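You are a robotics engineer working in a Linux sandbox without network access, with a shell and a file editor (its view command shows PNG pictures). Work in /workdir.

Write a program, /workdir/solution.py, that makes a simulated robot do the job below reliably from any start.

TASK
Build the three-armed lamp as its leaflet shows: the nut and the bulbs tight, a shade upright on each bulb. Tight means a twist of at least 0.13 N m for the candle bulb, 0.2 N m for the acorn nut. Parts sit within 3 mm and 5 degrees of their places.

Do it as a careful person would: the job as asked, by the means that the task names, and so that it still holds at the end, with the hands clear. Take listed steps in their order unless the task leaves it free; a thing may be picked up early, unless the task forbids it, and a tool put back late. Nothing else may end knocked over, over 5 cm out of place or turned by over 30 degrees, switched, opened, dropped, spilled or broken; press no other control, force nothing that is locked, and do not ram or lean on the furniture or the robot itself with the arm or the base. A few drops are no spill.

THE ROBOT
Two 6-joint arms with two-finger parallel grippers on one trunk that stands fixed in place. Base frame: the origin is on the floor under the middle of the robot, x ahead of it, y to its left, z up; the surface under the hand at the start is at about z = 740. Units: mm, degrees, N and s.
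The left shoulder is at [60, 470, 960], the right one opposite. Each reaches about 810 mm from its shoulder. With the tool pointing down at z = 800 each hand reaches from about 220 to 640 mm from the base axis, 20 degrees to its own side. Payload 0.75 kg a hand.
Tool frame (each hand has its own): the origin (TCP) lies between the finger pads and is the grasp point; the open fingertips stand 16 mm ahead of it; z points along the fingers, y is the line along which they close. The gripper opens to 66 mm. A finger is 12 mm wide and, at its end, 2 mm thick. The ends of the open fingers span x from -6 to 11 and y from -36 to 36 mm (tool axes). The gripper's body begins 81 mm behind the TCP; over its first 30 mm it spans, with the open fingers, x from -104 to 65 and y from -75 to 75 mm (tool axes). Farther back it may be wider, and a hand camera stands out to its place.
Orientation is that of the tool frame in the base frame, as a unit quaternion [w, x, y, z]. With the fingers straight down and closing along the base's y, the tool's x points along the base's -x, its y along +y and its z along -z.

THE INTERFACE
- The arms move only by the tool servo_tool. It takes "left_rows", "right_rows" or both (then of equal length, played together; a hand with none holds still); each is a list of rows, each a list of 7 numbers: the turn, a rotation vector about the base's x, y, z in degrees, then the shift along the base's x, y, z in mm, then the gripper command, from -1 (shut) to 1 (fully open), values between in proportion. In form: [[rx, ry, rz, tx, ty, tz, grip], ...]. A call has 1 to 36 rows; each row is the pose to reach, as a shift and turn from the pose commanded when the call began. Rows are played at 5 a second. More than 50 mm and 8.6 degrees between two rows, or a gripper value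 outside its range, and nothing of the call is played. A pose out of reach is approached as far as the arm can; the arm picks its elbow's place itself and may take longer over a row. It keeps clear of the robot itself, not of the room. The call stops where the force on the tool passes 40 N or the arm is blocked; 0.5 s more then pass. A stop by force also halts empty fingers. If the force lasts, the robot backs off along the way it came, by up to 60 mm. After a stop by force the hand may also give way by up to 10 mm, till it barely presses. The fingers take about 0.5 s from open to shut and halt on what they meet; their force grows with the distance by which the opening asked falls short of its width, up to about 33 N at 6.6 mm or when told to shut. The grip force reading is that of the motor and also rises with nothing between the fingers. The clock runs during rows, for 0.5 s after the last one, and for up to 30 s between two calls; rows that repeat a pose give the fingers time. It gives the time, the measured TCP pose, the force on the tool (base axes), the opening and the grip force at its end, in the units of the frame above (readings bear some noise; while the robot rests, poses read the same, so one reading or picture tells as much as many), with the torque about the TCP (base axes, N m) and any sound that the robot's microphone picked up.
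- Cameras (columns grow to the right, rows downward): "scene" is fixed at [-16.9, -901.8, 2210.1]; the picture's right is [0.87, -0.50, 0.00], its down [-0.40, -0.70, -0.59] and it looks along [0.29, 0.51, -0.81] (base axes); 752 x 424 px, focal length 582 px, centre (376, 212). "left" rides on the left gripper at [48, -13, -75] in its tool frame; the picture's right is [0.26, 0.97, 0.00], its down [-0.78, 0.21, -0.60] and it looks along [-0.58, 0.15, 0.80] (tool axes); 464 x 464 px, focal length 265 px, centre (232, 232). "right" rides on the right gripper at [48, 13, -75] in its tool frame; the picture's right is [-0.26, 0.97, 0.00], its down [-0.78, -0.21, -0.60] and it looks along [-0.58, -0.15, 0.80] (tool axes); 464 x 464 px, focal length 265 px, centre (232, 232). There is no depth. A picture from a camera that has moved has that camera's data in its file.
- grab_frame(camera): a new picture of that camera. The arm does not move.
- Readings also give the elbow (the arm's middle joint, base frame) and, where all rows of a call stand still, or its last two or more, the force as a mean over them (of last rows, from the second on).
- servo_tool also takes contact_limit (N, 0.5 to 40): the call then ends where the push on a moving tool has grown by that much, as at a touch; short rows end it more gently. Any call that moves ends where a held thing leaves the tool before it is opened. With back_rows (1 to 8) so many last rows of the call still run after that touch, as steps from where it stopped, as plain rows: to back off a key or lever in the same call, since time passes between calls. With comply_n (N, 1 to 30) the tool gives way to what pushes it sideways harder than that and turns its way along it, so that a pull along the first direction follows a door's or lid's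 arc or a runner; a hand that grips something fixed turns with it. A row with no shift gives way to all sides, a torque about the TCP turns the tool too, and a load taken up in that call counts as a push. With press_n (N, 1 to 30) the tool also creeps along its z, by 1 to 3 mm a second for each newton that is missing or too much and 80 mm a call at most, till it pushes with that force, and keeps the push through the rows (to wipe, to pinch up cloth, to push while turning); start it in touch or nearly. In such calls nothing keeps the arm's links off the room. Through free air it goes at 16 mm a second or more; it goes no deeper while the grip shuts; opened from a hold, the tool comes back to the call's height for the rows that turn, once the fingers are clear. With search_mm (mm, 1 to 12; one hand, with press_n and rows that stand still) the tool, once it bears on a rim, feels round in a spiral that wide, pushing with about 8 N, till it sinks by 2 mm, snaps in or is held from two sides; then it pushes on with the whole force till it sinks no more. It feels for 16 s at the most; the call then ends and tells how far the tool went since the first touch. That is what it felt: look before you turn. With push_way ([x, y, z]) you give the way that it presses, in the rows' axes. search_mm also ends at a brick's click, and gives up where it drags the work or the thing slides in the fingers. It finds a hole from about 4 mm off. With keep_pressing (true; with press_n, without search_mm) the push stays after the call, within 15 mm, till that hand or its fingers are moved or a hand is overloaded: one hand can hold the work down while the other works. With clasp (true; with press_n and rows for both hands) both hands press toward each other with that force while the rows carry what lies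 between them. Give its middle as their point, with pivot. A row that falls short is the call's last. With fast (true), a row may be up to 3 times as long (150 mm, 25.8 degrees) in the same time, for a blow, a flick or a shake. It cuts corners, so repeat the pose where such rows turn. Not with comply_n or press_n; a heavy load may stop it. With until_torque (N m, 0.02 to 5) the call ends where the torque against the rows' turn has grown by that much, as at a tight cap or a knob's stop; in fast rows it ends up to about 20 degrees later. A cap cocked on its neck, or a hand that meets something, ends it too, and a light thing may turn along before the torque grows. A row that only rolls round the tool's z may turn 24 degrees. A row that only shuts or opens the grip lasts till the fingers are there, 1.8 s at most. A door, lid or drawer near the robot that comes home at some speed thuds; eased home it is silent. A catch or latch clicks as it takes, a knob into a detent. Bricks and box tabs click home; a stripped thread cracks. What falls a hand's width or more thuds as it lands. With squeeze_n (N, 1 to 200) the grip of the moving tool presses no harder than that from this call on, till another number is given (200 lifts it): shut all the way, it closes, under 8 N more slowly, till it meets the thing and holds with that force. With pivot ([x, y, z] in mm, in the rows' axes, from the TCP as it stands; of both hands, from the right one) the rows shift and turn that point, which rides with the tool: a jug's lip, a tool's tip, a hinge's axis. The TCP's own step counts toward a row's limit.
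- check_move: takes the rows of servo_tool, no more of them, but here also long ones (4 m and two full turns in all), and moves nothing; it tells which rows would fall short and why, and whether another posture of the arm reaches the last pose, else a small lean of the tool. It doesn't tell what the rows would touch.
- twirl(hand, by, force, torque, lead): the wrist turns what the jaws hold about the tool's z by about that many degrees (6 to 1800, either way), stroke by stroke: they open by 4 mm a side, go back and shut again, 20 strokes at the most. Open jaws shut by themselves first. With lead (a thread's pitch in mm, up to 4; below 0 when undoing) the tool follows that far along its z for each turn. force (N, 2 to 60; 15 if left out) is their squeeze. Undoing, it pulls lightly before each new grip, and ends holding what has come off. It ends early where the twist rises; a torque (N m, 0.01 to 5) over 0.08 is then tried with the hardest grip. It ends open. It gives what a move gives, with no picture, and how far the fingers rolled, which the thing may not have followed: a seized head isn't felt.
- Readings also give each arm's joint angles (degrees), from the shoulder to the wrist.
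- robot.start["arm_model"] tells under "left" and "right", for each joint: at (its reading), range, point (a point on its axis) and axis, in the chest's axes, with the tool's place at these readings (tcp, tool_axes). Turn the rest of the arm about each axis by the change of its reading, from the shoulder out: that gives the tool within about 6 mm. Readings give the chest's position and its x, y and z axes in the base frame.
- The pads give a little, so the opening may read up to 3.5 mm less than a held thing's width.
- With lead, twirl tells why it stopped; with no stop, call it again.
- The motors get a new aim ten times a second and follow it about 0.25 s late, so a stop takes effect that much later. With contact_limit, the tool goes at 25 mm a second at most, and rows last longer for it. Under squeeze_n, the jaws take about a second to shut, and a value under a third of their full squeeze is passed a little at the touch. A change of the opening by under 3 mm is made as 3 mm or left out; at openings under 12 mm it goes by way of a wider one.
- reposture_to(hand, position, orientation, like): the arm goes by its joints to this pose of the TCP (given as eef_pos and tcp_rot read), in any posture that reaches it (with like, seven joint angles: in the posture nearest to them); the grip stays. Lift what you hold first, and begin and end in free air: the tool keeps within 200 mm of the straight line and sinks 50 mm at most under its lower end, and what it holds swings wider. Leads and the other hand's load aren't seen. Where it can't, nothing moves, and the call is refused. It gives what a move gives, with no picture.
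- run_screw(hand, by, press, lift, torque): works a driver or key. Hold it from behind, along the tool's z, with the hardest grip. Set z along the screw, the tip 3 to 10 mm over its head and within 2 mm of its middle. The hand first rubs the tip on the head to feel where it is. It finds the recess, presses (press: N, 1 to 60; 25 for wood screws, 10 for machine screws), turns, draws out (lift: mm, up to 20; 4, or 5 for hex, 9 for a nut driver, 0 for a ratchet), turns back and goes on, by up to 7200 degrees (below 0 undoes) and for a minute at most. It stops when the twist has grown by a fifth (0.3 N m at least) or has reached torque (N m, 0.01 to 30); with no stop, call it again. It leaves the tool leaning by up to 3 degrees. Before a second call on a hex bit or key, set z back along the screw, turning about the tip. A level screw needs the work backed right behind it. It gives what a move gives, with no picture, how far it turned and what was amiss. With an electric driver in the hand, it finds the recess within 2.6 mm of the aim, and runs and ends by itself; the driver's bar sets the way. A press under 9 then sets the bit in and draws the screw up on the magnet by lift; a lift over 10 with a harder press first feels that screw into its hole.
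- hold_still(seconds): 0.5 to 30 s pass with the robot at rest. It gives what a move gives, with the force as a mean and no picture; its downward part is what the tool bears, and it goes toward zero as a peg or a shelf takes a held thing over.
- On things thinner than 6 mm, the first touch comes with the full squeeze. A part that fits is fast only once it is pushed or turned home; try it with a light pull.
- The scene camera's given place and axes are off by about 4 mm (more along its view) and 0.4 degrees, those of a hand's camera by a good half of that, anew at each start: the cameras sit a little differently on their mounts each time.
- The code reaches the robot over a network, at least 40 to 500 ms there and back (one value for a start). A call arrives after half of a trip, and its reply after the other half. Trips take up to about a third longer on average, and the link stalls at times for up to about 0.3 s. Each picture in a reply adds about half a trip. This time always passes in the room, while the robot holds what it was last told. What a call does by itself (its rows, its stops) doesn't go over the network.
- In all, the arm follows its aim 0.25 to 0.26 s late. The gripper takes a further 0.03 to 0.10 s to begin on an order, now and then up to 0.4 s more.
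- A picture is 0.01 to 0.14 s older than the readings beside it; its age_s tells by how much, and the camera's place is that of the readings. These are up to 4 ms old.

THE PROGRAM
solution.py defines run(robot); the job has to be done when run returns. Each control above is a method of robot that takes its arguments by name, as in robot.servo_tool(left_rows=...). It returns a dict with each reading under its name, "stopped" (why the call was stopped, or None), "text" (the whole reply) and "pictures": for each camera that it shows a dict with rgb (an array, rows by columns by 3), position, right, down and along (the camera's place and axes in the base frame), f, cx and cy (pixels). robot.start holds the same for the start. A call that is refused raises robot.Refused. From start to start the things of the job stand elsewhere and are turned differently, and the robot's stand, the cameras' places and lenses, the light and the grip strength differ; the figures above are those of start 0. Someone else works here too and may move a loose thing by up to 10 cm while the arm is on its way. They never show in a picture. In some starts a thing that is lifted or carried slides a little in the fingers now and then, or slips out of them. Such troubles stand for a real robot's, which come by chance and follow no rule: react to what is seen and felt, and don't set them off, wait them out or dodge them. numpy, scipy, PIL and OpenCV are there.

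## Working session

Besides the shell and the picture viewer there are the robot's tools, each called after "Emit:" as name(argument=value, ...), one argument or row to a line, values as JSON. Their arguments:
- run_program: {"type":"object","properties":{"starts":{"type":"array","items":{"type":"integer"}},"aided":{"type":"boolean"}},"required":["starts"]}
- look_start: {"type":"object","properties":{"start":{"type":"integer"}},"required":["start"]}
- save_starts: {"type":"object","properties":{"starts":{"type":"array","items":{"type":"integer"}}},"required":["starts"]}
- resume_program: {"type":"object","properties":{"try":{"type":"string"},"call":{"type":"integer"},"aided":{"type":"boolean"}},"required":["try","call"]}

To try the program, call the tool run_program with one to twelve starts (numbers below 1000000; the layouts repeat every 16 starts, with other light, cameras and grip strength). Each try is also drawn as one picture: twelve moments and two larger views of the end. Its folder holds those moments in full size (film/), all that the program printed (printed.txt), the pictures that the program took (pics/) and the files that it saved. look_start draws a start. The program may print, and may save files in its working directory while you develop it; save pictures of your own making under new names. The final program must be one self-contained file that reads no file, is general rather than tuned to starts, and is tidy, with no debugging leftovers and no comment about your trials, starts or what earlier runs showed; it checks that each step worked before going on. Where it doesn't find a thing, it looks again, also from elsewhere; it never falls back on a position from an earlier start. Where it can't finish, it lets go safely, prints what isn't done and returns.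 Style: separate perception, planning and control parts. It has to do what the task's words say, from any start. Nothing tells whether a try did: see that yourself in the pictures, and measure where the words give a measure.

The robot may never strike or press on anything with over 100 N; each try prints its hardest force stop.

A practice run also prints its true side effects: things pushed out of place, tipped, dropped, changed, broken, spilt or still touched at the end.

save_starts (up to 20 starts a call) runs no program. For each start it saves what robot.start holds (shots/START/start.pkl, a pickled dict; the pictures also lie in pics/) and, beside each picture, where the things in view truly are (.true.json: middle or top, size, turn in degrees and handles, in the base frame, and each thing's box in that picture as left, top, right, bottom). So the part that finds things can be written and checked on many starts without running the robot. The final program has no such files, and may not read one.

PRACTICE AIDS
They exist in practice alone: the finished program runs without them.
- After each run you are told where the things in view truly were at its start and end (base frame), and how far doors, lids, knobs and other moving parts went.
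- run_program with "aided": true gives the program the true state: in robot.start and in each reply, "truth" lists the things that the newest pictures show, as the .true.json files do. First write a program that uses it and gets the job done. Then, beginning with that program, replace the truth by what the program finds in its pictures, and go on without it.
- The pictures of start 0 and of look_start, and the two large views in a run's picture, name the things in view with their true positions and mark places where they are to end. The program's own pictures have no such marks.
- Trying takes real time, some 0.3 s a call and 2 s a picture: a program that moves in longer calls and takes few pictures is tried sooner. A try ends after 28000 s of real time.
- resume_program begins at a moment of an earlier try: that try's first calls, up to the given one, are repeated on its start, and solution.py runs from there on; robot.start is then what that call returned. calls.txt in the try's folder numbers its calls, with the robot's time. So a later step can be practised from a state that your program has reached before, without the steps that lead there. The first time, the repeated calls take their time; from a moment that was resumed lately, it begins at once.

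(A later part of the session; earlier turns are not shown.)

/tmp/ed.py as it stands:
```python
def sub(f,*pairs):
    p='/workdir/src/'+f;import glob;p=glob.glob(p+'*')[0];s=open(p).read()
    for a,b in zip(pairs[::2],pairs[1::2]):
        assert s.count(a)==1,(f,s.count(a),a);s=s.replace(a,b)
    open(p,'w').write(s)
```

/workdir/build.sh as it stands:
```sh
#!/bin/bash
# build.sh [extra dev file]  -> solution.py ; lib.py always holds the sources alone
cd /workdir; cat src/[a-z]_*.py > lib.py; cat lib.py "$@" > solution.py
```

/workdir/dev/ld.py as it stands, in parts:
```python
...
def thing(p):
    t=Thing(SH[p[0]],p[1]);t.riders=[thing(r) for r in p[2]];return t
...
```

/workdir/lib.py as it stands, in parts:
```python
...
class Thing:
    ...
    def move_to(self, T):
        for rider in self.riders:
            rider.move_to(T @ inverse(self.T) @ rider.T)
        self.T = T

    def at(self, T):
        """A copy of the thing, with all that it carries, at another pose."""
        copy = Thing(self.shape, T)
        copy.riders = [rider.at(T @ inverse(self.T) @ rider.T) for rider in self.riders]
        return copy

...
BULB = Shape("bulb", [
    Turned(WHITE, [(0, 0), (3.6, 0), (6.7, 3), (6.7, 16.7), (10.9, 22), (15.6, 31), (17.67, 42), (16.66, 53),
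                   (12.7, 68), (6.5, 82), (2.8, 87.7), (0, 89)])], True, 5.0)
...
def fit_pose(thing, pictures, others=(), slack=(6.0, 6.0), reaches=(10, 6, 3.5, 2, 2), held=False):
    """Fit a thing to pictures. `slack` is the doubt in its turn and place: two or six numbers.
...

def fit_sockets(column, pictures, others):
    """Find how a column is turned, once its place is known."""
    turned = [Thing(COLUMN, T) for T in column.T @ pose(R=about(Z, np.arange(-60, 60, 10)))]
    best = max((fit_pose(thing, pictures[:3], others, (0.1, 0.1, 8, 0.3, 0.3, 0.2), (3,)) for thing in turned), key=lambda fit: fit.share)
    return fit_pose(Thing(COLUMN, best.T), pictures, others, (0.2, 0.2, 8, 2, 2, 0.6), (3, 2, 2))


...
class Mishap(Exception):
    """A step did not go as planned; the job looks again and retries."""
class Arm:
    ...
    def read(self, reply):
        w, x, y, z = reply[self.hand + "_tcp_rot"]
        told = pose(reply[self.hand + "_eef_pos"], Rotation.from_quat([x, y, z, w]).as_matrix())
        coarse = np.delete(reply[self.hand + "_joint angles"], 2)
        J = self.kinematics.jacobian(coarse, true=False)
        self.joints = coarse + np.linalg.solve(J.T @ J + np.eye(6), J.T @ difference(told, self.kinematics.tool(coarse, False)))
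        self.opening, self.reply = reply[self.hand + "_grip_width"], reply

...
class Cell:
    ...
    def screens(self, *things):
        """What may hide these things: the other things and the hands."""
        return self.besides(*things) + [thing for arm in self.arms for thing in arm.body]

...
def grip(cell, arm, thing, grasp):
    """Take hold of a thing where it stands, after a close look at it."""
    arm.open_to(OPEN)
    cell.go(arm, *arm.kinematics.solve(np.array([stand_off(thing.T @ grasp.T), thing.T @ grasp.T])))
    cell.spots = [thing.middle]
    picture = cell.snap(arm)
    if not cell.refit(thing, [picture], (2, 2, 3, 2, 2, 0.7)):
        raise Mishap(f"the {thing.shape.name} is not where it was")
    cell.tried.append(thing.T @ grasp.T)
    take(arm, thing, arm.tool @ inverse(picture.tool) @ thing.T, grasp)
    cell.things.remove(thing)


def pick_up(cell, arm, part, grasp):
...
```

```bash
cd /workdir && cat > /tmp/p.py <<'EOF'
exec(open('/tmp/ed.py').read())
sub('r_','''        raise Mishap(f"the {thing.shape.name} is not where it was")
    cell.tried.append(thing.T @ grasp.T)
''','''        raise Mishap(f"the {thing.shape.name} is not where it was")
    cell.tried.append(thing.T @ grasp.T)
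    if thing.shape is BULB and lies_reversed(thing, picture, cell.screens(thing)):
        thing.move_to(thing.T @ BULB.flip)
        raise Mishap("the bulb lies the other way round")
''')
sub('e_','''def fit_sockets(''','''def lies_reversed(thing, picture, others):
    """Whether a thing suits a close picture clearly better when it is turned end for end."""
    same, reverse = (fit_pose(thing.at(T), [picture], others, (4, 3)).share for T in (thing.T, thing.T @ thing.shape.flip))
    return reverse > same + 0.12


def fit_sockets(''')
EOF
python /tmp/p.py; ./build.sh dev/h.py; python dev/lg.py 026_start137 45 75 | cut -c1-160; python dev/lg.py 026_start137 525 545 | cut -c1-160; python dev/lg.py 026_start139 655 700 'recheck'| cut -c1-160;  python dev/lg.py 026_start142 47 85 'recheck'| cut -c1-160; python dev/lg.py 026_start147 499 690 'refit col'| cut -c1-200
```

```text
 52 refit arm [-.44 -1.2 2.2 4.9 -.98 .49] [.03] [282] q .01
 52 MISHAP the arm is not where it should be
 52 at put_down < shift_one < stand_column < next_move < work
 62 look at [460 -321 786] 4
 62 recheck shade [576 -234 778] [.05 .08 -.47] q .74
 62 recheck shade [619 -411 778] [.27 -.48 -.40] q .73
 62 recheck shade [376 -430 778] [.03 -.06 -.27] q .72
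 62 recheck sleeve board [320 -236 753] [-.36 -.01 -.05] q .87
 62 recheck sleeve [508 -442 764] [-.03 .00 .09] q .88
 62 recheck sleeve [442 -216 764] [.02 .10 -.00] q .85
 62 stock [('arm', [504, -359, 756], .66)]
 62 ---- mark clock 144 cpu 37 mem 546
 62 fetch bulb [377 61 757] left scores [2.9 6.2] width 35.3 lean 3.0 shift to [522 511 768]
 64 refit bulb [-.15 -1.3 -.56 -.34 -.59 .46] [.83] [98] q .81
 68 around .45 [.06 .03 .07 -.46 .42 -.25]
 69 shut [.19 .27 .05 -.74 1.7 -1.9] width 35.3 33.3
 529 refit column [.27 .07 .07 -.06 .32 .76] [.86 .77] [192 221] q .78
 529 refit arm [.22 -.41 -.22 .01 .27 -.37] [.81 .81] [182 134] q .74
 529 refit sleeve [-.19 1.0 .00 -.16 -.58 .02] [.91 .92] [130 85] q .91
 529 inspect [1.0 .60 .02]
 529 ---- mark clock 1030 cpu 89 mem 546
 529 fetch sleeve [442 -216 764] right scores [5.7 5.7] width 28 lean .14 tilt .00 [1.6 1.6]
 531 refit sleeve [-.00 .00 .00 .00 .00 .00] [.00] [116] q .00
 531 MISHAP the sleeve is not where it was
 531 at grip < pick_up < fetch < fit_one < add_part < next_move < work
 541 look at [442 -216 764] 4
 541 recheck shade [576 -234 778] [.01 -.26 .62] q .68
 541 recheck shade [376 -430 778] [-.16 -.06 -.40] q .73
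 541 recheck sleeve board [319 -236 753] [.28 -.09 .07] q .89
 541 recheck sleeve [442 -216 764] [.13 2.0 1.4] q .01
 541 recheck column [330 -11.9 807] [-.29 1.5 -.91] q .78
 541 stock [('sleeve', [419, -155, 764], .83)]
 541 ---- mark clock 1058 cpu 95 mem 546
 541 fetch sleeve [508 -442 764] right scores [5.7 5.5] width 28 lean .45 tilt .00 [1.6 1.6]
 543 refit sleeve [.28 .07 .00 -.19 .20 .13] [.91] [116] q .85
 656 refit column [-.04 -.00 -.12 -1.4 .13 2.3] [.63 .66] [570 637] q .60
 656 refit arm [.13 -1.1 .62 .79 .49 2.1] [.73 .65] [176 221] q .67
 656 refit bulb [-.95 -.70 -.02 .59 -.40 -1.6] [.78 .54] [89 63] q .68
 656 inspect [1.2 .71 -1.6]
 656 ---- mark clock 1276 cpu 100 mem 547
 656 fetch bulb [355 135 758] left scores [-.64 -.37] width 35.3 lean 30.2 tilt 75 [3.6 4.0]
 659 refit bulb [-.10 -.89 -.13 .05 .15 -.57] [.77] [97] q .76
 665 around .75 [.06 -.10 .09 -.91 .53 -.33]
 666 shut [-.13 .28 .02 -2.2 .14 -1.7] width 35.3 33.4
 667 call {} | stopped in row 6 (left hand): the held thing left the tool
 667 MISHAP the left arm was stopped: stopped in row 6 (left hand): the held thing left the tool
 667 at glide < pick_up < fetch < fit_one < add_part < next_move < work
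 681 look at [356 135 758] 4
 681 stock [('bulb', [332, 123, 757], .88)]
 681 ---- mark clock 1332 cpu 109 mem 547
 681 fetch bulb [332 123 757] left scores [-.67 1.6] width 35.3 lean 27.7 tilt 75 [3.6 4.0]
 684 refit bulb [-.11 .59 .19 .47 .07 .20] [.79] [100] q .78
 687 around .91 [.12 -.26 .03 .90 .51 1.1]
 688 shut [-.23 .00 .05 -.22 -.48 .42] width 35.3 32.4
 694 load bulb [-.16 .94 .58 -.05 -.35 -.09] [.50 .59] [118 80]
 694 refit column [-.81 -.52 -.50 .17 -1.5 .81] [.00 .70] [13 582] q .62
 694 refit arm [.10 .04 -.33 .23 .90 -.76] [.27 .70] [21 174] q .56
 694 lined [2.0 4.8 16.9]
 698 load bulb [-.04 -.54 .17 -.18 .34 .67] [.43 .60] [118 92]
 698 refit column [-.66 -.57 -.03 -.38 1.1 .12] [.62 .71] [151 475] q .63
 698 refit arm [-.10 .04 -.66 .96 .09 -.12] [.62 .72] [191 156] q .60
 698 lined [.52 .02 1.3]
 49 refit bulb [-.66 -.84 2.0 -9.8 -1.7 -2.1] [.53] [118] q .51
 49 ---- mark clock 125 cpu 34 mem 544
 49 fetch bulb [407 56.2 757] left scores [2.9 6.0] width 35.3 lean 6.0 shift to [569 550 768]
 51 refit bulb [.15 .19 -.11 .02 -.08 -.03] [.79] [106] q .78
 56 around .64 [-.19 .09 .30 .76 .48 .52]
 57 shut [-.16 -.13 .01 1.4 -.72 4.0] width 35.3 33.0
 58 call {} | stopped in row 8 (left hand): the held thing left the tool
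 58 MISHAP the left arm was stopped: stopped in row 8 (left hand): the held thing left the tool
 58 at glide < pick_up < shift_one < stand_column < next_move < work
 72 look at [407 56.1 757] 4
 72 stock [('bulb', [348, 32.0, 756], .81)]
 72 ---- mark clock 176 cpu 42 mem 544
 72 fetch bulb [348 32.4 756] left scores [2.8 5.0] width 35.3 lean 7.0 shift to [564 545 757]
 74 refit bulb [-.13 -.19 -.12 -.10 .28 -.24] [.71] [103] q .69
 78 around .69 [-.07 -.20 -.07 -.30 -.74 .83]
 79 shut [.27 -.21 .03 -1.00 -.01 -1.5] width 35.3 32.3
 499 load nut [-7.7 -1.6 -3.8 -.85 1.1 2.4] [.76 .43] [34 64]
 499 lined [1.1 1.9 16.1]
 503 load nut [1.1 1.8 -1.7 .65 -1.5 -1.0] [.75 .46] [36 51]
 503 lined [2.8 2.7 -.63]
 510 load nut [.12 9.1 -.65 1.8 .06 -.46] [.61 .62] [75 50]
 510 lined [9.2 .58 -.47]
 514 load nut [.47 -.54 -1.3 .21 .15 -.68] [.72 .54] [73 58]
 514 lined [1.5 1.0 -.05]
 519 pressed [1.0 1.4 -1.8]
 521 load nut [.23 -.63 -.69 -1.0 -.73 -1.3] [.80 .56] [72 52]
 521 lowered [1.4 .55 -.80]
 526 refit nut [-1.9 .72 -.01 -.22 -.96 -.23] [.75 .56] [51 56] q .64
 526 inspect [2.1 .99 -.23]
 526 ---- mark clock 1095 cpu 96 mem 544
 534 refit nut [-.42 .14 .00 -.27 -.12 -.15] [.58 .85] [54 41] q .68
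 534 tighten nut left [.45 .30 -.15]
 538 around 1.0 [-.02 -.07 .08 -.30 -.08 -1.2]
 548 stroke .00 idle .08 left 6.7 w 23.5
 559 stroke .00 idle .08 left 5.6 w 23.5
 571 stroke .00 idle .08 left 4.5 w 23.5
 582 stroke .00 idle .07 left 3.4 w 23.5
 593 stroke .00 idle .08 left 2.3 w 23.5
 606 call {'until_torque': .08} | stopped in row 18 (left hand): the torque grew by the amount asked
 613 twists [.00 .04 .02 .07 .07 .07 .09 .03] idle .07 rolled -16.6
 615 stroke .08 idle .07 left 1.2 w 23.5
 630 call {'until_torque': .08} | stopped in row 7 (left hand): the torque grew by the amount asked
 637 twists [.00 .08 .04 .03 .05 .04 .06 .06] idle .07 rolled -105
 667 twists [.00 .11 .05 .06 .06 .07 .10 .10 .05 .05 .04 .08 .02 .08 .10 .09 .02 .06 .02 .04 .05 .06 .04 .03 .07 .12 .16 .22 .15 .23] idle .07 rolled 101
 667 stroke .19 idle .07 left .29 w 23.5
 678 call {'until_torque': .08} | stopped in row 3 (left hand): the torque grew by the amount asked
 683 twists [.00 .18 .21 .20 .28 .31] idle .06 rolled -141
 683 stroke .29 idle .06 left .22 w 24.5
 687 refit nut [-.27 -.48 .00 .05 -.58 -.88] [.57 .81] [60 42] q .67
 687 inspect [.56 .58 -.88]
 687 ---- mark clock 1401 cpu 103 mem 544
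 687 fetch sleeve [304 -283 765] right scores [4.2 1.4 4.2] width 28 lean .32 tilt .00 [1.6 .71]
 690 refit sleeve [-.20 -.15 -.00 .19 .78 .15] [.90] [118] q .78
```

```bash
cd /workdir && for d in runs/02[2-6]_*; do awk -v d=${d#runs/} '/ fetch /{f=$3} /MISHAP.*left the tool/{getline n; print d, $1, f, $0 ~ /row/ ? $(NF-17) : "", n}' $d/log.txt 2>/dev/null | cut -c1-170; done; cat dev/drop.py | head -50
```

```text
023_start101 574 bulb row  574       at follow < go < put_down < unload < free_hands < work
023_start108 1003 bulb row 1003       at glide < pick_up < fetch < fit_one < add_part < next_move < work
023_start96 213 arm row  213       at glide < pick_up < fetch < fit_one < add_part < next_move < work
023_start96 286 cover row  286       at follow < go < line_up < mount < fit_one < add_part < next_move < work
023_start96 652 bulb row  652       at glide < pick_up < fetch < fit_one < add_part < next_move < work
023_start98 833 bulb row  833       at glide < line_up < mount < fit_one < add_part < next_move < work
025_start132 288 cover row  288       at glide < pick_up < fetch < fit_one < add_part < next_move < work
026_start139 667 bulb row  667       at glide < pick_up < fetch < fit_one < add_part < next_move < work
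026_start141 1072 bulb row 1072       at follow < go < line_up < mount < fit_one < add_part < next_move < work
026_start142 58 bulb row   58       at glide < pick_up < shift_one < stand_column < next_move < work
"""how often is a part that lies near the lamp beyond all grasps"""
import sys;args=sys.argv[1:];sys.argv=sys.argv[:1]
src=open('/workdir/dev/dry.py').read();exec(src[:src.index("if __name__")])
rng=np.random.default_rng(int(args[0]));res=[]
def lying(shape,xy):
    R=about(Z,rng.uniform(0,360))
    if shape is BULB:R=R@about(Y,102)
    elif shape is SLEEVE or shape is NUT and rng.random()<0.7:R=R@about(Y,90)
    elif shape is COVER and rng.random()<0.4:R=R@about(Y,180)
    t=Thing(shape,pose([*xy,0],R)@pose(-shape.middle));t.T[2,3]+=TABLE_Z+0.3-apply(t.T,shape.points)[:,2].min();return t
for n in map(int,args):
    job=make(n);c=job.cell;c.wary=False;fixed=c.besides(c.column,*job.loose);site=choose_site(c.column,fixed,job.loose,c.table)
    lamp=[Thing(COLUMN,site)]+[Thing(ARM,T) for T in site@SOCKETS]
    for shape in (COVER,NUT,SLEEVE,BULB):
        ex=[Thing(BULB,T) for T in site@HOLDERS@pose(Z*35)][:2]*(shape is BULB);k=0
        while k<14:
            d=rng.uniform(60,190);a=rng.uniform(0,360);t=lying(shape,(pos(site)+heading(a)*d)[:2]);things=fixed+lamp+ex
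            if c.table.distance(t.middle[None])[0]>-10 or min(o.distance(apply(t.T,shape.points),5).min() for o in things)<0:continue
            k+=1;s=max(picking_scores(arm.kinematics,t,grasps_of(shape),things,[]).max() for arm in c.arms)
            if not np.isfinite(s) and shape in GIRTHS:s=max(picking_scores(arm.kinematics,t,odd_grasps(t,Space(arm.kinematics,things,OPEN)),things,[]).max(initial=-np.inf) for arm in c.arms)-100
            res.append((n,shape.name,d,a,s,*t.middle[:2]))
pickle.dump(res,open(f'/tmp/drop{args[0]}.pkl','wb'))

print(time.process_time())
```

```bash
cd /workdir && ls && wc -l src/*.py && cat build.sh && cat dry.sh && cat dev/h.py
```

```text
build.sh
dev
dry.sh
e1.py
e2.py
fitk.py
kin.py
lib.py
m.py
ml.py
par.sh
pics
runs
sfm.py
shots
solution.py
src
start0
t.py
tt.py
u.py
v
xlib.py
z.py
   209 src/a_geometry.py
   275 src/b_shapes.py
    75 src/c_parts.py
   271 src/d_pictures.py
   153 src/e_fitting.py
   291 src/f_finding.py
   180 src/h_clearance.py
   328 src/i_grasps.py
   136 src/j_site.py
    46 src/k_leaflet.py
   235 src/m_control.py
   113 src/p_cell.py
    98 src/q_looking.py
   170 src/r_handling.py
   190 src/s_mounting.py
   227 src/t_job.py
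  2997 total
#!/bin/bash
# build.sh [extra dev file]  -> solution.py ; lib.py always holds the sources alone
cd /workdir; cat src/[a-z]_*.py > lib.py; cat lib.py "$@" > solution.py
#!/bin/bash
export OMP_NUM_THREADS=1 OPENBLAS_NUM_THREADS=1; cd /workdir
python dev/dry.py 0 1 2 3 4 5 6 7 > /tmp/a 2>&1 & python dev/dry.py 8 9 10 11 12 13 14 15 >/tmp/b 2>&1; wait; cat /tmp/a /tmp/b


# ---------------- dev harness
import pickle,time,os,sys,traceback,types,resource
np.set_printoptions(precision=2,suppress=True,linewidth=220)
cv2.setNumThreads(1)
SH={s.name:s for s in (LEAFLET,COLUMN,SHADE,ARM_RACK,BULB_RACK,SLEEVE_BOARD,ARM,COVER,BULB,SLEEVE,NUT,HOLDER_ON_PAN)}
LOG=open('log.txt','w');CALLS=[];SPY=[None];SHOTS=[];NSHOT=[0]
def log(*a):
    s=SPY[0];print(f'{s.n:4d}' if s else '',*[round(float(x),2) if isinstance(x,(float,np.floating)) else x for x in a],file=LOG,flush=True)
class Spy:
    def __init__(s,r,n=0):s.r=r;s.n=n;s.start=r.start;s.Refused=r.Refused;s.last=r.start;s.truth=None;SPY[0]=s
    def __getattr__(s,k):
        f=getattr(s.r,k)
        def g(**kw):
            s.n+=1;o=f(**kw)
            if k!='grab_frame' and k!='check_move':s.last=o
            if o.get('truth'):s.truth=o['truth']
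            CALLS.append((s.n,k,{a:(np.array(b,np.float32) if 'rows' in a else b) for a,b in kw.items()},{a:b for a,b in o.items() if a not in('pictures','text')}))
            opts={a:b for a,b in kw.items() if 'rows' not in a};snd=[v for a,v in o.items() if 'sound' in a and v]
            if k=='servo_tool' and (o.get('stopped') or 'out of reach' in o['text'] or snd or 'search_mm' in kw):log('      call',opts,'|',o.get('stopped'),snd,'|',brief(o))
            return o
        return g
def brief(o):
    return ' / '.join(l for l in o['text'].split('\n') if not l.startswith(('left_','right_','chest','clock')))[:300]
MOD=sys.modules['sol']=types.ModuleType('sol')
for _k,_v in list(globals().items()):
    if isinstance(_v,type) and _v.__module__==__name__:_v.__module__='sol';setattr(MOD,_k,_v)
class Pk(pickle.Pickler):
    def persistent_id(s,o):
        if isinstance(o,Shape) and o.name in SH:return o.name
        if isinstance(o,Spy):return 'robot'
        if isinstance(o,Grain):
            if not os.path.exists('grain.pkl'):pickle.dump((o.cell,o.values,o.weights),open('grain.pkl','wb'))
            return 'grain'
def mark(job):
    s=SPY[0]
    with open(f'{s.n}.ck','wb') as f:Pk(f).dump(job)
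    log('---- mark clock',s.last['clock'],'cpu',int(time.process_time()),'mem',resource.getrusage(0).ru_maxrss//1024)
    if STOP(job):raise KeyboardInterrupt
def restore(path,spy):
    class U(pickle.Unpickler):
        def persistent_load(s,k):return spy if k=='robot' else Grain(*pickle.load(open(os.path.dirname(path)+'/grain.pkl','rb'))) if k=='grain' else SH[k]
    return U(open(path,'rb')).load()
def overlay(p,things,size=300,focus=None,radius=None,label=''):
    focus=things[0].middle if focus is None else focus;radius=radius or max(things[0].shape.radius,35)
    c,d=p.project(np.array(focus));h=np.clip(radius/max(d,20)*p.focal*1.15,15,232);s=size/2/h;c=np.clip(c,h,464-h)
    M=np.array([[s,0,size/2-s*c[0]],[0,s,size/2-s*c[1]]]);im=cv2.warpAffine(p.rgb,M,(size,size),flags=cv2.INTER_CUBIC)
    for t in things:
        S=Sighting(t,p,[o for o in things if o is not t])
        if len(S.points)<2:continue
        S.search(t.T,2);r=S.residuals(t.T)[0];ok=(abs(r)<1)&(S.strength>0.4)
        for (u,v),k in zip(p.project(apply(t.T,S.points))[0]*s+M[:,2],ok):cv2.circle(im,(int(u*8),int(v*8)),6,(0,255,0) if k else (255,0,0),-1,cv2.LINE_AA,3)
    im=cv2.rotate(im,cv2.ROTATE_180) if rot(p.T)[2,1]>0 else im
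    cv2.putText(im,label,(2,12),0,0.45,(255,255,0));os.makedirs('ov',exist_ok=True);NSHOT[0]+=1
    cv2.imwrite(f'ov/{SPY[0].n if SPY[0] else 0:04d}_{NSHOT[0]:03d}.jpg',im[...,::-1])
def note(*a,pictures=(),things=(),trace=False):
    if a:log(*a)
    if trace:log('      at',' < '.join(f'{f.name}' for f in traceback.extract_tb(sys.exc_info()[2])[::-1]))
    for p in pictures:overlay(p,things,label=f'{SPY[0].n if SPY[0] else 0} {str(a[0]).strip()} {p.camera.hand}')
def of(c,shape):return [t for t in c.things if t.shape is shape]
STOP=lambda job:False
RESUME=None
_run,_Job=run,Job
def run(robot):
    global Job
    spy=Spy(robot,RESUME[1] if RESUME else 0)
    try:
        if RESUME:
            job=restore(f'/workdir/runs/{RESUME[0]}/{RESUME[1]}.ck',spy);Job=lambda r:job
        _run(spy)
    except KeyboardInterrupt:print('stopped')
    except Exception:log(traceback.format_exc());print(traceback.format_exc()[-500:])
    log('END clock',spy.last['clock'],'cpu',int(time.process_time()))
    pickle.dump(CALLS,open('calls.pkl','wb'))
```

```bash
cd /workdir && ./build.sh dev/h.py && (timeout 1500 ./dry.sh > /tmp/dry.out 2>&1 &) ; cat src/a_geometry.py src/b_shapes.py
```

```text
"""Builds the three-armed lamp: arms, cover, nut, sleeves, bulbs and shades, in the leaflet's order.

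The file runs from geometry and part models over perception, planning and control to the job.
Lengths are in mm, angles in degrees; a pose is a 4 x 4 matrix in the base frame.
"""
import collections
import contextlib
import functools
import itertools

import cv2
import numpy as np
from scipy import ndimage
from scipy.sparse.csgraph import dijkstra
from scipy.spatial import ConvexHull
from scipy.spatial.transform import Rotation

# ======================================================================================
# Geometry
# ======================================================================================

X, Y, Z = np.eye(3)
TABLE_Z = 740.0
HANDS = ("left", "right")


def norm(v):
    return np.linalg.norm(v, axis=-1)


def unit(v):
    v = np.asarray(v, float)
    return v / np.maximum(norm(v), 1e-9)[..., None]


def dot(a, b):
    return np.sum(a * b, axis=-1)


def angle_between(a, b):
    return np.degrees(np.arccos(np.clip(dot(unit(a), unit(b)), -1, 1)))


def turn(vector):
    """Rotation matrices from rotation vectors."""
    vector = np.array(vector, float)
    matrices = Rotation.from_rotvec(vector.reshape(-1, 3), degrees=True).as_matrix()
    return matrices.reshape(vector.shape + (3,))


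def turn_vector(R):
    vectors = Rotation.from_matrix(np.reshape(R, (-1, 3, 3))).as_rotvec(degrees=True)
    return vectors.reshape(np.shape(R)[:-1])


def about(axis, angles):
    """Rotations by these angles about one unit axis."""
    a = np.radians(angles)[..., None, None]
    cross = np.cross(np.eye(3), axis)
    return np.eye(3) + np.sin(a) * cross + (1 - np.cos(a)) * (cross @ cross)


def turn_onto(a, b):
    """The shortest rotation that takes direction a to direction b."""
    axis = np.cross(a, b)
    if norm(axis) < 1e-9:
        axis = np.cross(a, X if abs(unit(a)[0]) < 0.9 else Y)
    return turn(unit(axis) * angle_between(a, b))


def pose(position=(0, 0, 0), R=np.eye(3)):
    position, R = np.asarray(position, float), np.asarray(R, float)
    T = np.zeros(np.broadcast_shapes(position.shape[:-1], R.shape[:-2]) + (4, 4))
    T[..., :3, :3], T[..., :3, 3], T[..., 3, 3] = R, position, 1
    return T


def pos(T):
    return T[..., :3, 3]


def rot(T):
    return T[..., :3, :3]


def axis_z(T):
    return T[..., :3, 2]


def inverse(T):
    back = np.swapaxes(rot(T), -1, -2)
    return pose(-(back @ pos(T)[..., None])[..., 0], back)


def apply(T, points):
    """Points (n x 3) moved by one pose, or by each pose of a stack."""
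    return points @ np.swapaxes(rot(T), -1, -2) + pos(T)[..., None, :]


def shifted(T, shift):
    return pose(pos(T) + shift, rot(T))


def nudged(T, step):
    """T turned about its own origin by step[:3] and shifted by step[3:], in the outer axes."""
    return pose(pos(T) + step[..., 3:], turn(step[..., :3]) @ rot(T))


def difference(A, B):
    """The step that nudges B onto A."""
    return np.concatenate([turn_vector(rot(A) @ np.swapaxes(rot(B), -1, -2)), pos(A) - pos(B)], -1)


def levelled(T):
    """The nearest pose that stands upright on the table."""
    return pose([*pos(T)[:2], TABLE_Z], about(Z, azimuth(T[:3, 0])))


def frame(z, y):
    """Rotations with the given z axis, and a y axis as near to the given one as may be."""
    z = unit(z)
    x = unit(np.cross(y, z))
    return np.stack([x, np.cross(z, x), np.broadcast_to(z, x.shape)], -1)


def heading(angles, rise=0.0):
    a, e = np.broadcast_arrays(np.radians(angles), np.radians(rise))
    return np.stack([np.cos(a) * np.cos(e), np.sin(a) * np.cos(e), np.sin(e)], -1)


def azimuth(v):
    return np.degrees(np.arctan2(v[..., 1], v[..., 0]))


def wrap(angles):
    return (angles + 180) % 360 - 180


def motion_jacobian(levers):
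    """How points at these levers from a body's origin move with the body's step."""
    J = np.zeros((len(levers), 3, 6))
    J[:, :, :3] = np.radians(np.cross(np.eye(3)[None], levers[:, None]).transpose(0, 2, 1))
    J[:, :, 3:] = np.eye(3)
    return J


# ======================================================================================
# Kinematics
# ======================================================================================

class Kinematics:
    """One arm: its joints' geometry, and the zero offsets that part true from read angles."""

    LIMITS = np.array([[-175, 175], [-104, 71], [2, 178], [-175, 175], [8, 126], [-175, 175.0]])
    UPPER = np.array([59.6, 0, 300.0])
    FORE = 300.0
    HAND = 199.7

    def __init__(self, hand):
        side = 1 if hand == "left" else -1
        self.shoulder = np.array([60.0, 470.0 * side, 960.0])
        self.signs = np.array([-side, 1, 1, -side, 1, -side], float)
        self.offsets = np.zeros(6)

    def links(self, joints, true=True):
        """Elbow, wrist and tool pose for joint readings."""
        a = (joints + self.offsets * true) * self.signs
        base = about(Z, a[..., 0])
        elbow = self.shoulder + base @ about(Y, a[..., 1]) @ self.UPPER
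        fore = base @ about(Y, a[..., 1] + a[..., 2])
        wrist = elbow + fore[..., 2] * self.FORE
        R = fore @ about(Z, a[..., 3]) @ about(Y, a[..., 4]) @ about(Z, a[..., 5])
        return elbow, wrist, pose(wrist + R[..., 2] * self.HAND, R)

    def tool(self, joints, true=True):
        return self.links(joints, true)[2]

    def jacobian(self, joints, seat=np.eye(4), true=True):
        """How a frame that rides on the tool moves with the joints."""
        return difference(self.tool(joints + np.eye(6) / 100, true) @ seat, self.tool(joints, true) @ seat).T * 100

    def solve(self, T, true=True):
        """Joint readings for tool poses, with the wrist bent forward; NaN out of reach."""
        w = pos(T) - axis_z(T) * self.HAND - self.shoulder
        upper = norm(self.UPPER)
        crank = np.arctan2(self.UPPER[0], self.UPPER[2])
        cosine = (dot(w, w) - upper ** 2 - self.FORE ** 2) / (2 * upper * self.FORE)
        bend = np.arccos(np.clip(cosine, -1, 1))
        lean = np.arctan2(norm(w[..., :2]), w[..., 2])
        lean = lean - np.arctan2(self.FORE * np.sin(bend), upper + self.FORE * np.cos(bend))
        arm = np.stack([azimuth(w), np.degrees(lean - crank), np.degrees(bend + crank)], -1)
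        fore = about(Z, arm[..., 0]) @ about(Y, arm[..., 1] + arm[..., 2])
        M = np.swapaxes(fore, -1, -2) @ rot(T)
        wrist = np.degrees(np.stack([np.arctan2(M[..., 1, 2], M[..., 0, 2]),
                                     np.arccos(np.clip(M[..., 2, 2], -1, 1)),
                                     np.arctan2(M[..., 2, 1], -M[..., 2, 0])], -1))
        joints = wrap(np.concatenate([arm, wrist], -1) * self.signs - self.offsets * true)
        return np.where(np.abs(cosine)[..., None] > 1, np.nan, joints)

    def room(self, joints):
        """Degrees left to the nearest joint end or to a stretched elbow; negative beyond."""
        left = np.minimum(joints - self.LIMITS[:, 0], self.LIMITS[:, 1] - joints).min(-1)
        return np.nan_to_num(np.minimum(left, (joints[..., 2] - 18) / 2), nan=-99)

    def backed(self, tool, distance):
        """A tool pose drawn back along its fingers, leaning towards the shoulder where the reach calls for that."""
        leans = np.arange(0, 36, 3)
        poses = pose(pos(tool), about(unit(np.cross(pos(tool) - self.shoulder, Z)), leans) @ rot(tool)) @ pose(-Z * distance)
        return poses[(self.solve(poses)[:, 2] > np.where(leans, 25, 14)).argmax()]


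# ======================================================================================
# Shapes: distances for clearance and sight lines, edges for matching with pictures
# ======================================================================================

BRASS, DARK, WHITE, RED, WOOD, CLOTH, TRIM = COLOURS = range(7)


def polyline_distance(points, line):
    best = np.full(points.shape[:-1], np.inf)
    for a, b in zip(line[:-1], line[1:]):
        along = np.clip(dot(points - a, b - a) / max(dot(b - a, b - a), 1e-9), 0, 1)
        best = np.minimum(best, norm(points - a - along[..., None] * (b - a)))
    return best


def spread(a, b, gap):
    """Evenly spaced points inside the segment from a to b."""
    count = max(1, round(float(norm(b - a)) / gap))
    return a + np.outer((np.arange(count) + 0.5) / count, b - a)


class Field:
    """A function of the plane, tabulated round an outline and continued outward like a distance."""

    def __init__(self, outline, function):
        self.low, self.high = outline.min(0) - 20, outline.max(0) + 20
        self.cell = max(0.25, (self.high - self.low).max() / 500)
        axes = [np.arange(a, b + 2 * self.cell, self.cell) for a, b in zip(self.low, self.high)]
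        self.values = function(np.stack(np.meshgrid(*axes, indexing="ij"), -1)).astype(np.float32)

    def __call__(self, u, v):
        cu, cv = np.clip(u, self.low[0], self.high[0]), np.clip(v, self.low[1], self.high[1])
        i = ((cu - self.low[0]) / self.cell + 0.5).astype(np.intp)
        j = ((cv - self.low[1]) / self.cell + 0.5).astype(np.intp)
        return np.hypot(self.values[i, j], np.hypot(u - cu, v - cv)) * np.sign(self.values[i, j])


class Turned:
    """A profile of (radius, height) corners, anticlockwise, swept round a z axis.

    With `square` it is swept round a rectangle whose half sides exceed the radius by that pair.
    """

    def __init__(self, material, profile, place=pose(), square=None):
        self.material, self.place, self.square = material, place, square
        self.profile = np.array(profile, float)
        self.field = None
        sides = np.diff(self.profile, axis=0)
        self.normals = unit(np.stack([sides[:, 1], -sides[:, 0]], -1))

    def _signed_distance(self, points):
        mirrored = np.stack([np.abs(points[..., 0]), points[..., 1]], -1)
        inside = np.zeros(points.shape[:-1], bool)
        for a, b in zip(self.profile, np.roll(self.profile, -1, 0)):
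            if a[1] != b[1]:
                crossing = a[0] + (mirrored[..., 1] - a[1]) * (b[0] - a[0]) / (b[1] - a[1])
                inside ^= ((a[1] > mirrored[..., 1]) != (b[1] > mirrored[..., 1])) & (mirrored[..., 0] < crossing)
        return np.maximum(polyline_distance(mirrored, self.profile), 1e-3) * np.where(inside, -1, 1)

    def distance(self, points):
        if self.field is None:
            self.field = Field(self.profile, self._signed_distance)
        p = (points - pos(self.place)) @ rot(self.place)
        if self.square is None:
            return self.field(np.hypot(p[..., 0], p[..., 1]), p[..., 2])
        u, v = np.abs(p[..., 0]) - self.square[0], np.abs(p[..., 1]) - self.square[1]
        return self.field(np.maximum(np.maximum(u, v), 0), p[..., 2])

    def _circle(self, radius, height, gap):
        """Points round the axis, with the level outward direction at each."""
        if self.square is None:
            out = heading(np.linspace(0, 360, max(8, int(6.3 * radius / gap)), endpoint=False))
            return out * radius + Z * height, out
        half = np.array([radius + self.square[0], radius + self.square[1], 0])
        sides = [(spread((o + np.cross(Z, o)) * half, (o - np.cross(Z, o)) * half, gap), o) for o in (X, Y, -X, -Y)]
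        return (np.vstack([p for p, _ in sides]) + Z * height,
                np.vstack([np.tile(o, (len(p), 1)) for p, o in sides]))

    def surface(self, gap):
        """Points on the surface, and its normals there."""
        points, normals = [], []
        for a, b, n in zip(self.profile[:-1], self.profile[1:], self.normals):
            for radius, height in spread(a, b, gap):
                circle, out = self._circle(radius, height, gap)
                points.append(circle)
                normals.append(out * n[0] + Z * n[1])
        return apply(self.place, np.vstack(points)), np.vstack(normals) @ rot(self.place).T

    def edges(self, eye, gap):
        """Rows of point, tangent and the normals of the two faces, for the edges seen from the eye."""
        eye = (eye - pos(self.place)) @ rot(self.place)
        rows = [np.zeros((0, 4, 3))]
        closed = np.allclose(self.profile[0], self.profile[-1])
        for k in range(0 if closed else 1, len(self.profile) - 1):
            before, after = self.normals[k - 1], self.normals[k]
            circle, out = self._circle(*self.profile[k], gap)
            n1, n2 = out * before[0] + Z * before[1], out * after[0] + Z * after[1]
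            shown = (dot(before, after) < 0.85) | (dot(eye - circle, n1) * dot(eye - circle, n2) < 0)
            if max(abs(before[1]), abs(after[1])) > 0.99 and abs(eye[2] - circle[0, 2]) < 0.12 * norm(eye):
                shown &= (before[0] + after[0] > 0) & (dot(eye - circle, out) > 0)  # of a face seen edge-on, the near rim
            rows.append(np.stack([circle, np.cross(Z, out), n1, n2], 1)[shown])
        for a, b, n in zip(self.profile[:-1], self.profile[1:], self.normals):
            if n[0] > 0.05:
                rows += self._lengthwise_edges(a, b, n, eye, gap)
        rows = np.vstack(rows) @ rot(self.place).T
        rows[:, 0] += pos(self.place)
        return rows

    def _lengthwise_edges(self, a, b, n, eye, gap):
        if self.square is None:
            cosine = (dot(a, n) - eye[2] * n[1]) / max(norm(eye[:2]) * n[0], 1e-9)
            if abs(cosine) >= 0.98:
                return []
            outs = heading(azimuth(eye) + np.degrees(np.arccos(cosine)) * np.array([1, -1]))
            lines = [(o * a[0], o * b[0], o, o) for o in outs]
        else:
            extra = np.array([*self.square, 0])
            lines = [((o + t) * (a[0] + extra), (o + t) * (b[0] + extra), o, t) for o in (X, -X) for t in (Y, -Y)]
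        rows = []
        for start, end, o1, o2 in lines:
            start, end = start + Z * a[1], end + Z * b[1]
            rest = [unit(end - start), o1 * n[0] + Z * n[1], o2 * n[0] + Z * n[1]]
            rows.append(np.array([[point, *rest] for point in spread(start, end, gap)]))
        return rows


class Tube:
    """A round tube along a line of (x, z) points."""

    def __init__(self, material, line, radius):
        self.material, self.line, self.radius = material, np.array(line, float), radius
        self.field = None

    def distance(self, points):
        if self.field is None:
            self.field = Field(self.line, lambda p: np.maximum(polyline_distance(p, self.line), 1e-3))
        return np.hypot(self.field(points[..., 0], points[..., 2]), points[..., 1]) - self.radius

    def _core(self, gap):
        line = np.insert(self.line, 1, 0, axis=1)
        pieces = [(spread(a, b, gap), unit(b - a)) for a, b in zip(line[:-1], line[1:])]
        return np.vstack([p for p, _ in pieces]), np.vstack([np.tile(t, (len(p), 1)) for p, t in pieces])

    def surface(self, gap):
        core, along = self._core(gap)
        normals = np.vstack([np.cross(along, Y) * c + Y * s for c, s, _ in heading(np.arange(0, 360, 60))])
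        core = np.vstack([np.tile(core, (6, 1)), np.insert(self.line[[0, -1]], 1, 0, axis=1)])
        normals = np.vstack([normals, -along[0], along[-1]])
        return core + normals * self.radius, normals

    def edges(self, eye, gap):
        core, along = self._core(gap)
        side = unit(np.cross(along, eye - core))
        return np.vstack([np.stack([core + s * self.radius, along, s, s], 1) for s in (side, -side)])


class Hull:
    """The convex hull of some corners."""

    def __init__(self, material, corners):
        self.material, self.hull = material, ConvexHull(np.array(corners, float))
        self.planes = np.unique(self.hull.equations.round(6), axis=0)

    def distance(self, points):
        return (points @ self.planes[:, :3].T + self.planes[:, 3]).max(-1)

    def surface(self, gap):
        points, normals = [], []
        for corners, plane in zip(self.hull.points[self.hull.simplices], self.hull.equations):
            n = int(norm(corners - np.roll(corners, 1, 0)).max() / gap) + 1
            points.append(np.array([(i, j, n - i - j) for i in range(n + 1) for j in range(n + 1 - i)]) @ corners / n)
            normals.append(np.tile(plane[:3], (len(points[-1]), 1)))
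        return np.vstack(points), np.vstack(normals)


def box(material, xs, ys, zs):
    return Hull(material, list(itertools.product(xs, ys, zs)))


def thinned(points, gap):
    """Indices of points, taken farthest first, such that no point is farther than `gap` from them."""
    chosen, distances = [], norm(points - points.mean(0)) + 1e3
    while distances.max() > gap:
        chosen.append(distances.argmax())
        distances = np.minimum(distances, norm(points - points[chosen[-1]]))
    return np.array(chosen)


def block(material, low, high, place=pose()):
    low, high = np.array(low, float), np.array(high, float)
    half = (high - low) / 2
    r = min(half[:2])
    profile = [(0, -half[2]), (r, -half[2]), (r, half[2]), (0, half[2])]
    return Turned(material, profile, place @ pose((low + high) / 2), square=(half[0] - r, half[1] - r))


def ring(material, radius, height, thickness):
    return Turned(material, heading(np.arange(0, 361, 30))[:, :2] * thickness + [radius, height])


class Shape:
    """A rigid thing made of pieces, with points `gap` apart on its skin.

    `round_` says that a turn about its z axis changes nothing; `wall` is how thin its walls are.
    `flip` turns it end for end.
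    """

    def __init__(self, name, pieces, round_=False, gap=7.0, wall=3.5):
        self.name, self.pieces, self.round, self.gap, self.wall = name, pieces, round_, gap, wall
        samples = [piece.surface(gap / 2) for piece in pieces]
        self.points = np.vstack([p for p, _ in samples])
        self.normals = np.vstack([n for _, n in samples])
        self.materials = np.concatenate([np.full(len(p), piece.material) for (p, _), piece in zip(samples, pieces)])
        self.middle = (self.points.min(0) + self.points.max(0)) / 2
        self.radius = norm(self.points - self.middle).max() + 2
        self.flip = pose(Z * 2 * self.middle[2], about(X, 180))
        outer = np.nonzero(self.distance(self.points + self.normals) > 0)[0]
        kept = outer[thinned(self.points[outer], gap)]
        self.points, self.normals, self.materials = self.points[kept], self.normals[kept], self.materials[kept]

    def distance(self, points):
        return np.minimum.reduce([piece.distance(points) for piece in self.pieces])

    def edges(self, eye, gap):
        """Points, tangents, outward directions, whether each lies on an outline, and materials."""
        parts = [piece.edges(eye, gap) for piece in self.pieces]
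        materials = np.concatenate([np.full(len(rows), piece.material) for rows, piece in zip(parts, self.pieces)])
        point, tangent, n1, n2 = np.vstack(parts).transpose(1, 0, 2)
        sight = unit(eye - point)
        facing = np.stack([dot(sight, n1), dot(sight, n2)])
        shown = facing.max(0) > -0.12
        outline = facing.min(0) < 0.08
        return point[shown], tangent[shown], unit(n1 + n2)[shown], outline[shown], materials[shown]


class Thing:
    """A shape at a pose. `quality` tells how well that suited the pictures; `riders` are mounted on it."""

    def __init__(self, shape, T):
        self.shape, self.T, self.quality, self.riders = shape, T, 1.0, []

    def move_to(self, T):
        for rider in self.riders:
            rider.move_to(T @ inverse(self.T) @ rider.T)
        self.T = T

    def at(self, T):
        """A copy of the thing, with all that it carries, at another pose."""
        copy = Thing(self.shape, T)
        copy.riders = [rider.at(T @ inverse(self.T) @ rider.T) for rider in self.riders]
        return copy

    @property
    def family(self):
        """The thing and all that it carries."""
        return [self] + [thing for rider in self.riders for thing in rider.family]

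    @property
    def middle(self):
        return apply(self.T, self.shape.middle[None])[0]

    def edges(self, eye, gap):
        points, tangents, outward, *rest = self.shape.edges((eye - pos(self.T)) @ rot(self.T), gap)
        return apply(self.T, points), tangents @ rot(self.T).T, outward @ rot(self.T).T, *rest

    def distance(self, points, within):
        """Distances of points from the thing, cut off at `within`."""
        result = np.full(points.shape[:-1], float(within))
        offset = points - self.middle
        near = np.einsum("...i,...i", offset, offset) < (self.shape.radius + within) ** 2
        if near.any():
            result[near] = np.minimum(within, self.shape.distance((points[near] - pos(self.T)) @ rot(self.T)))
        return result
```

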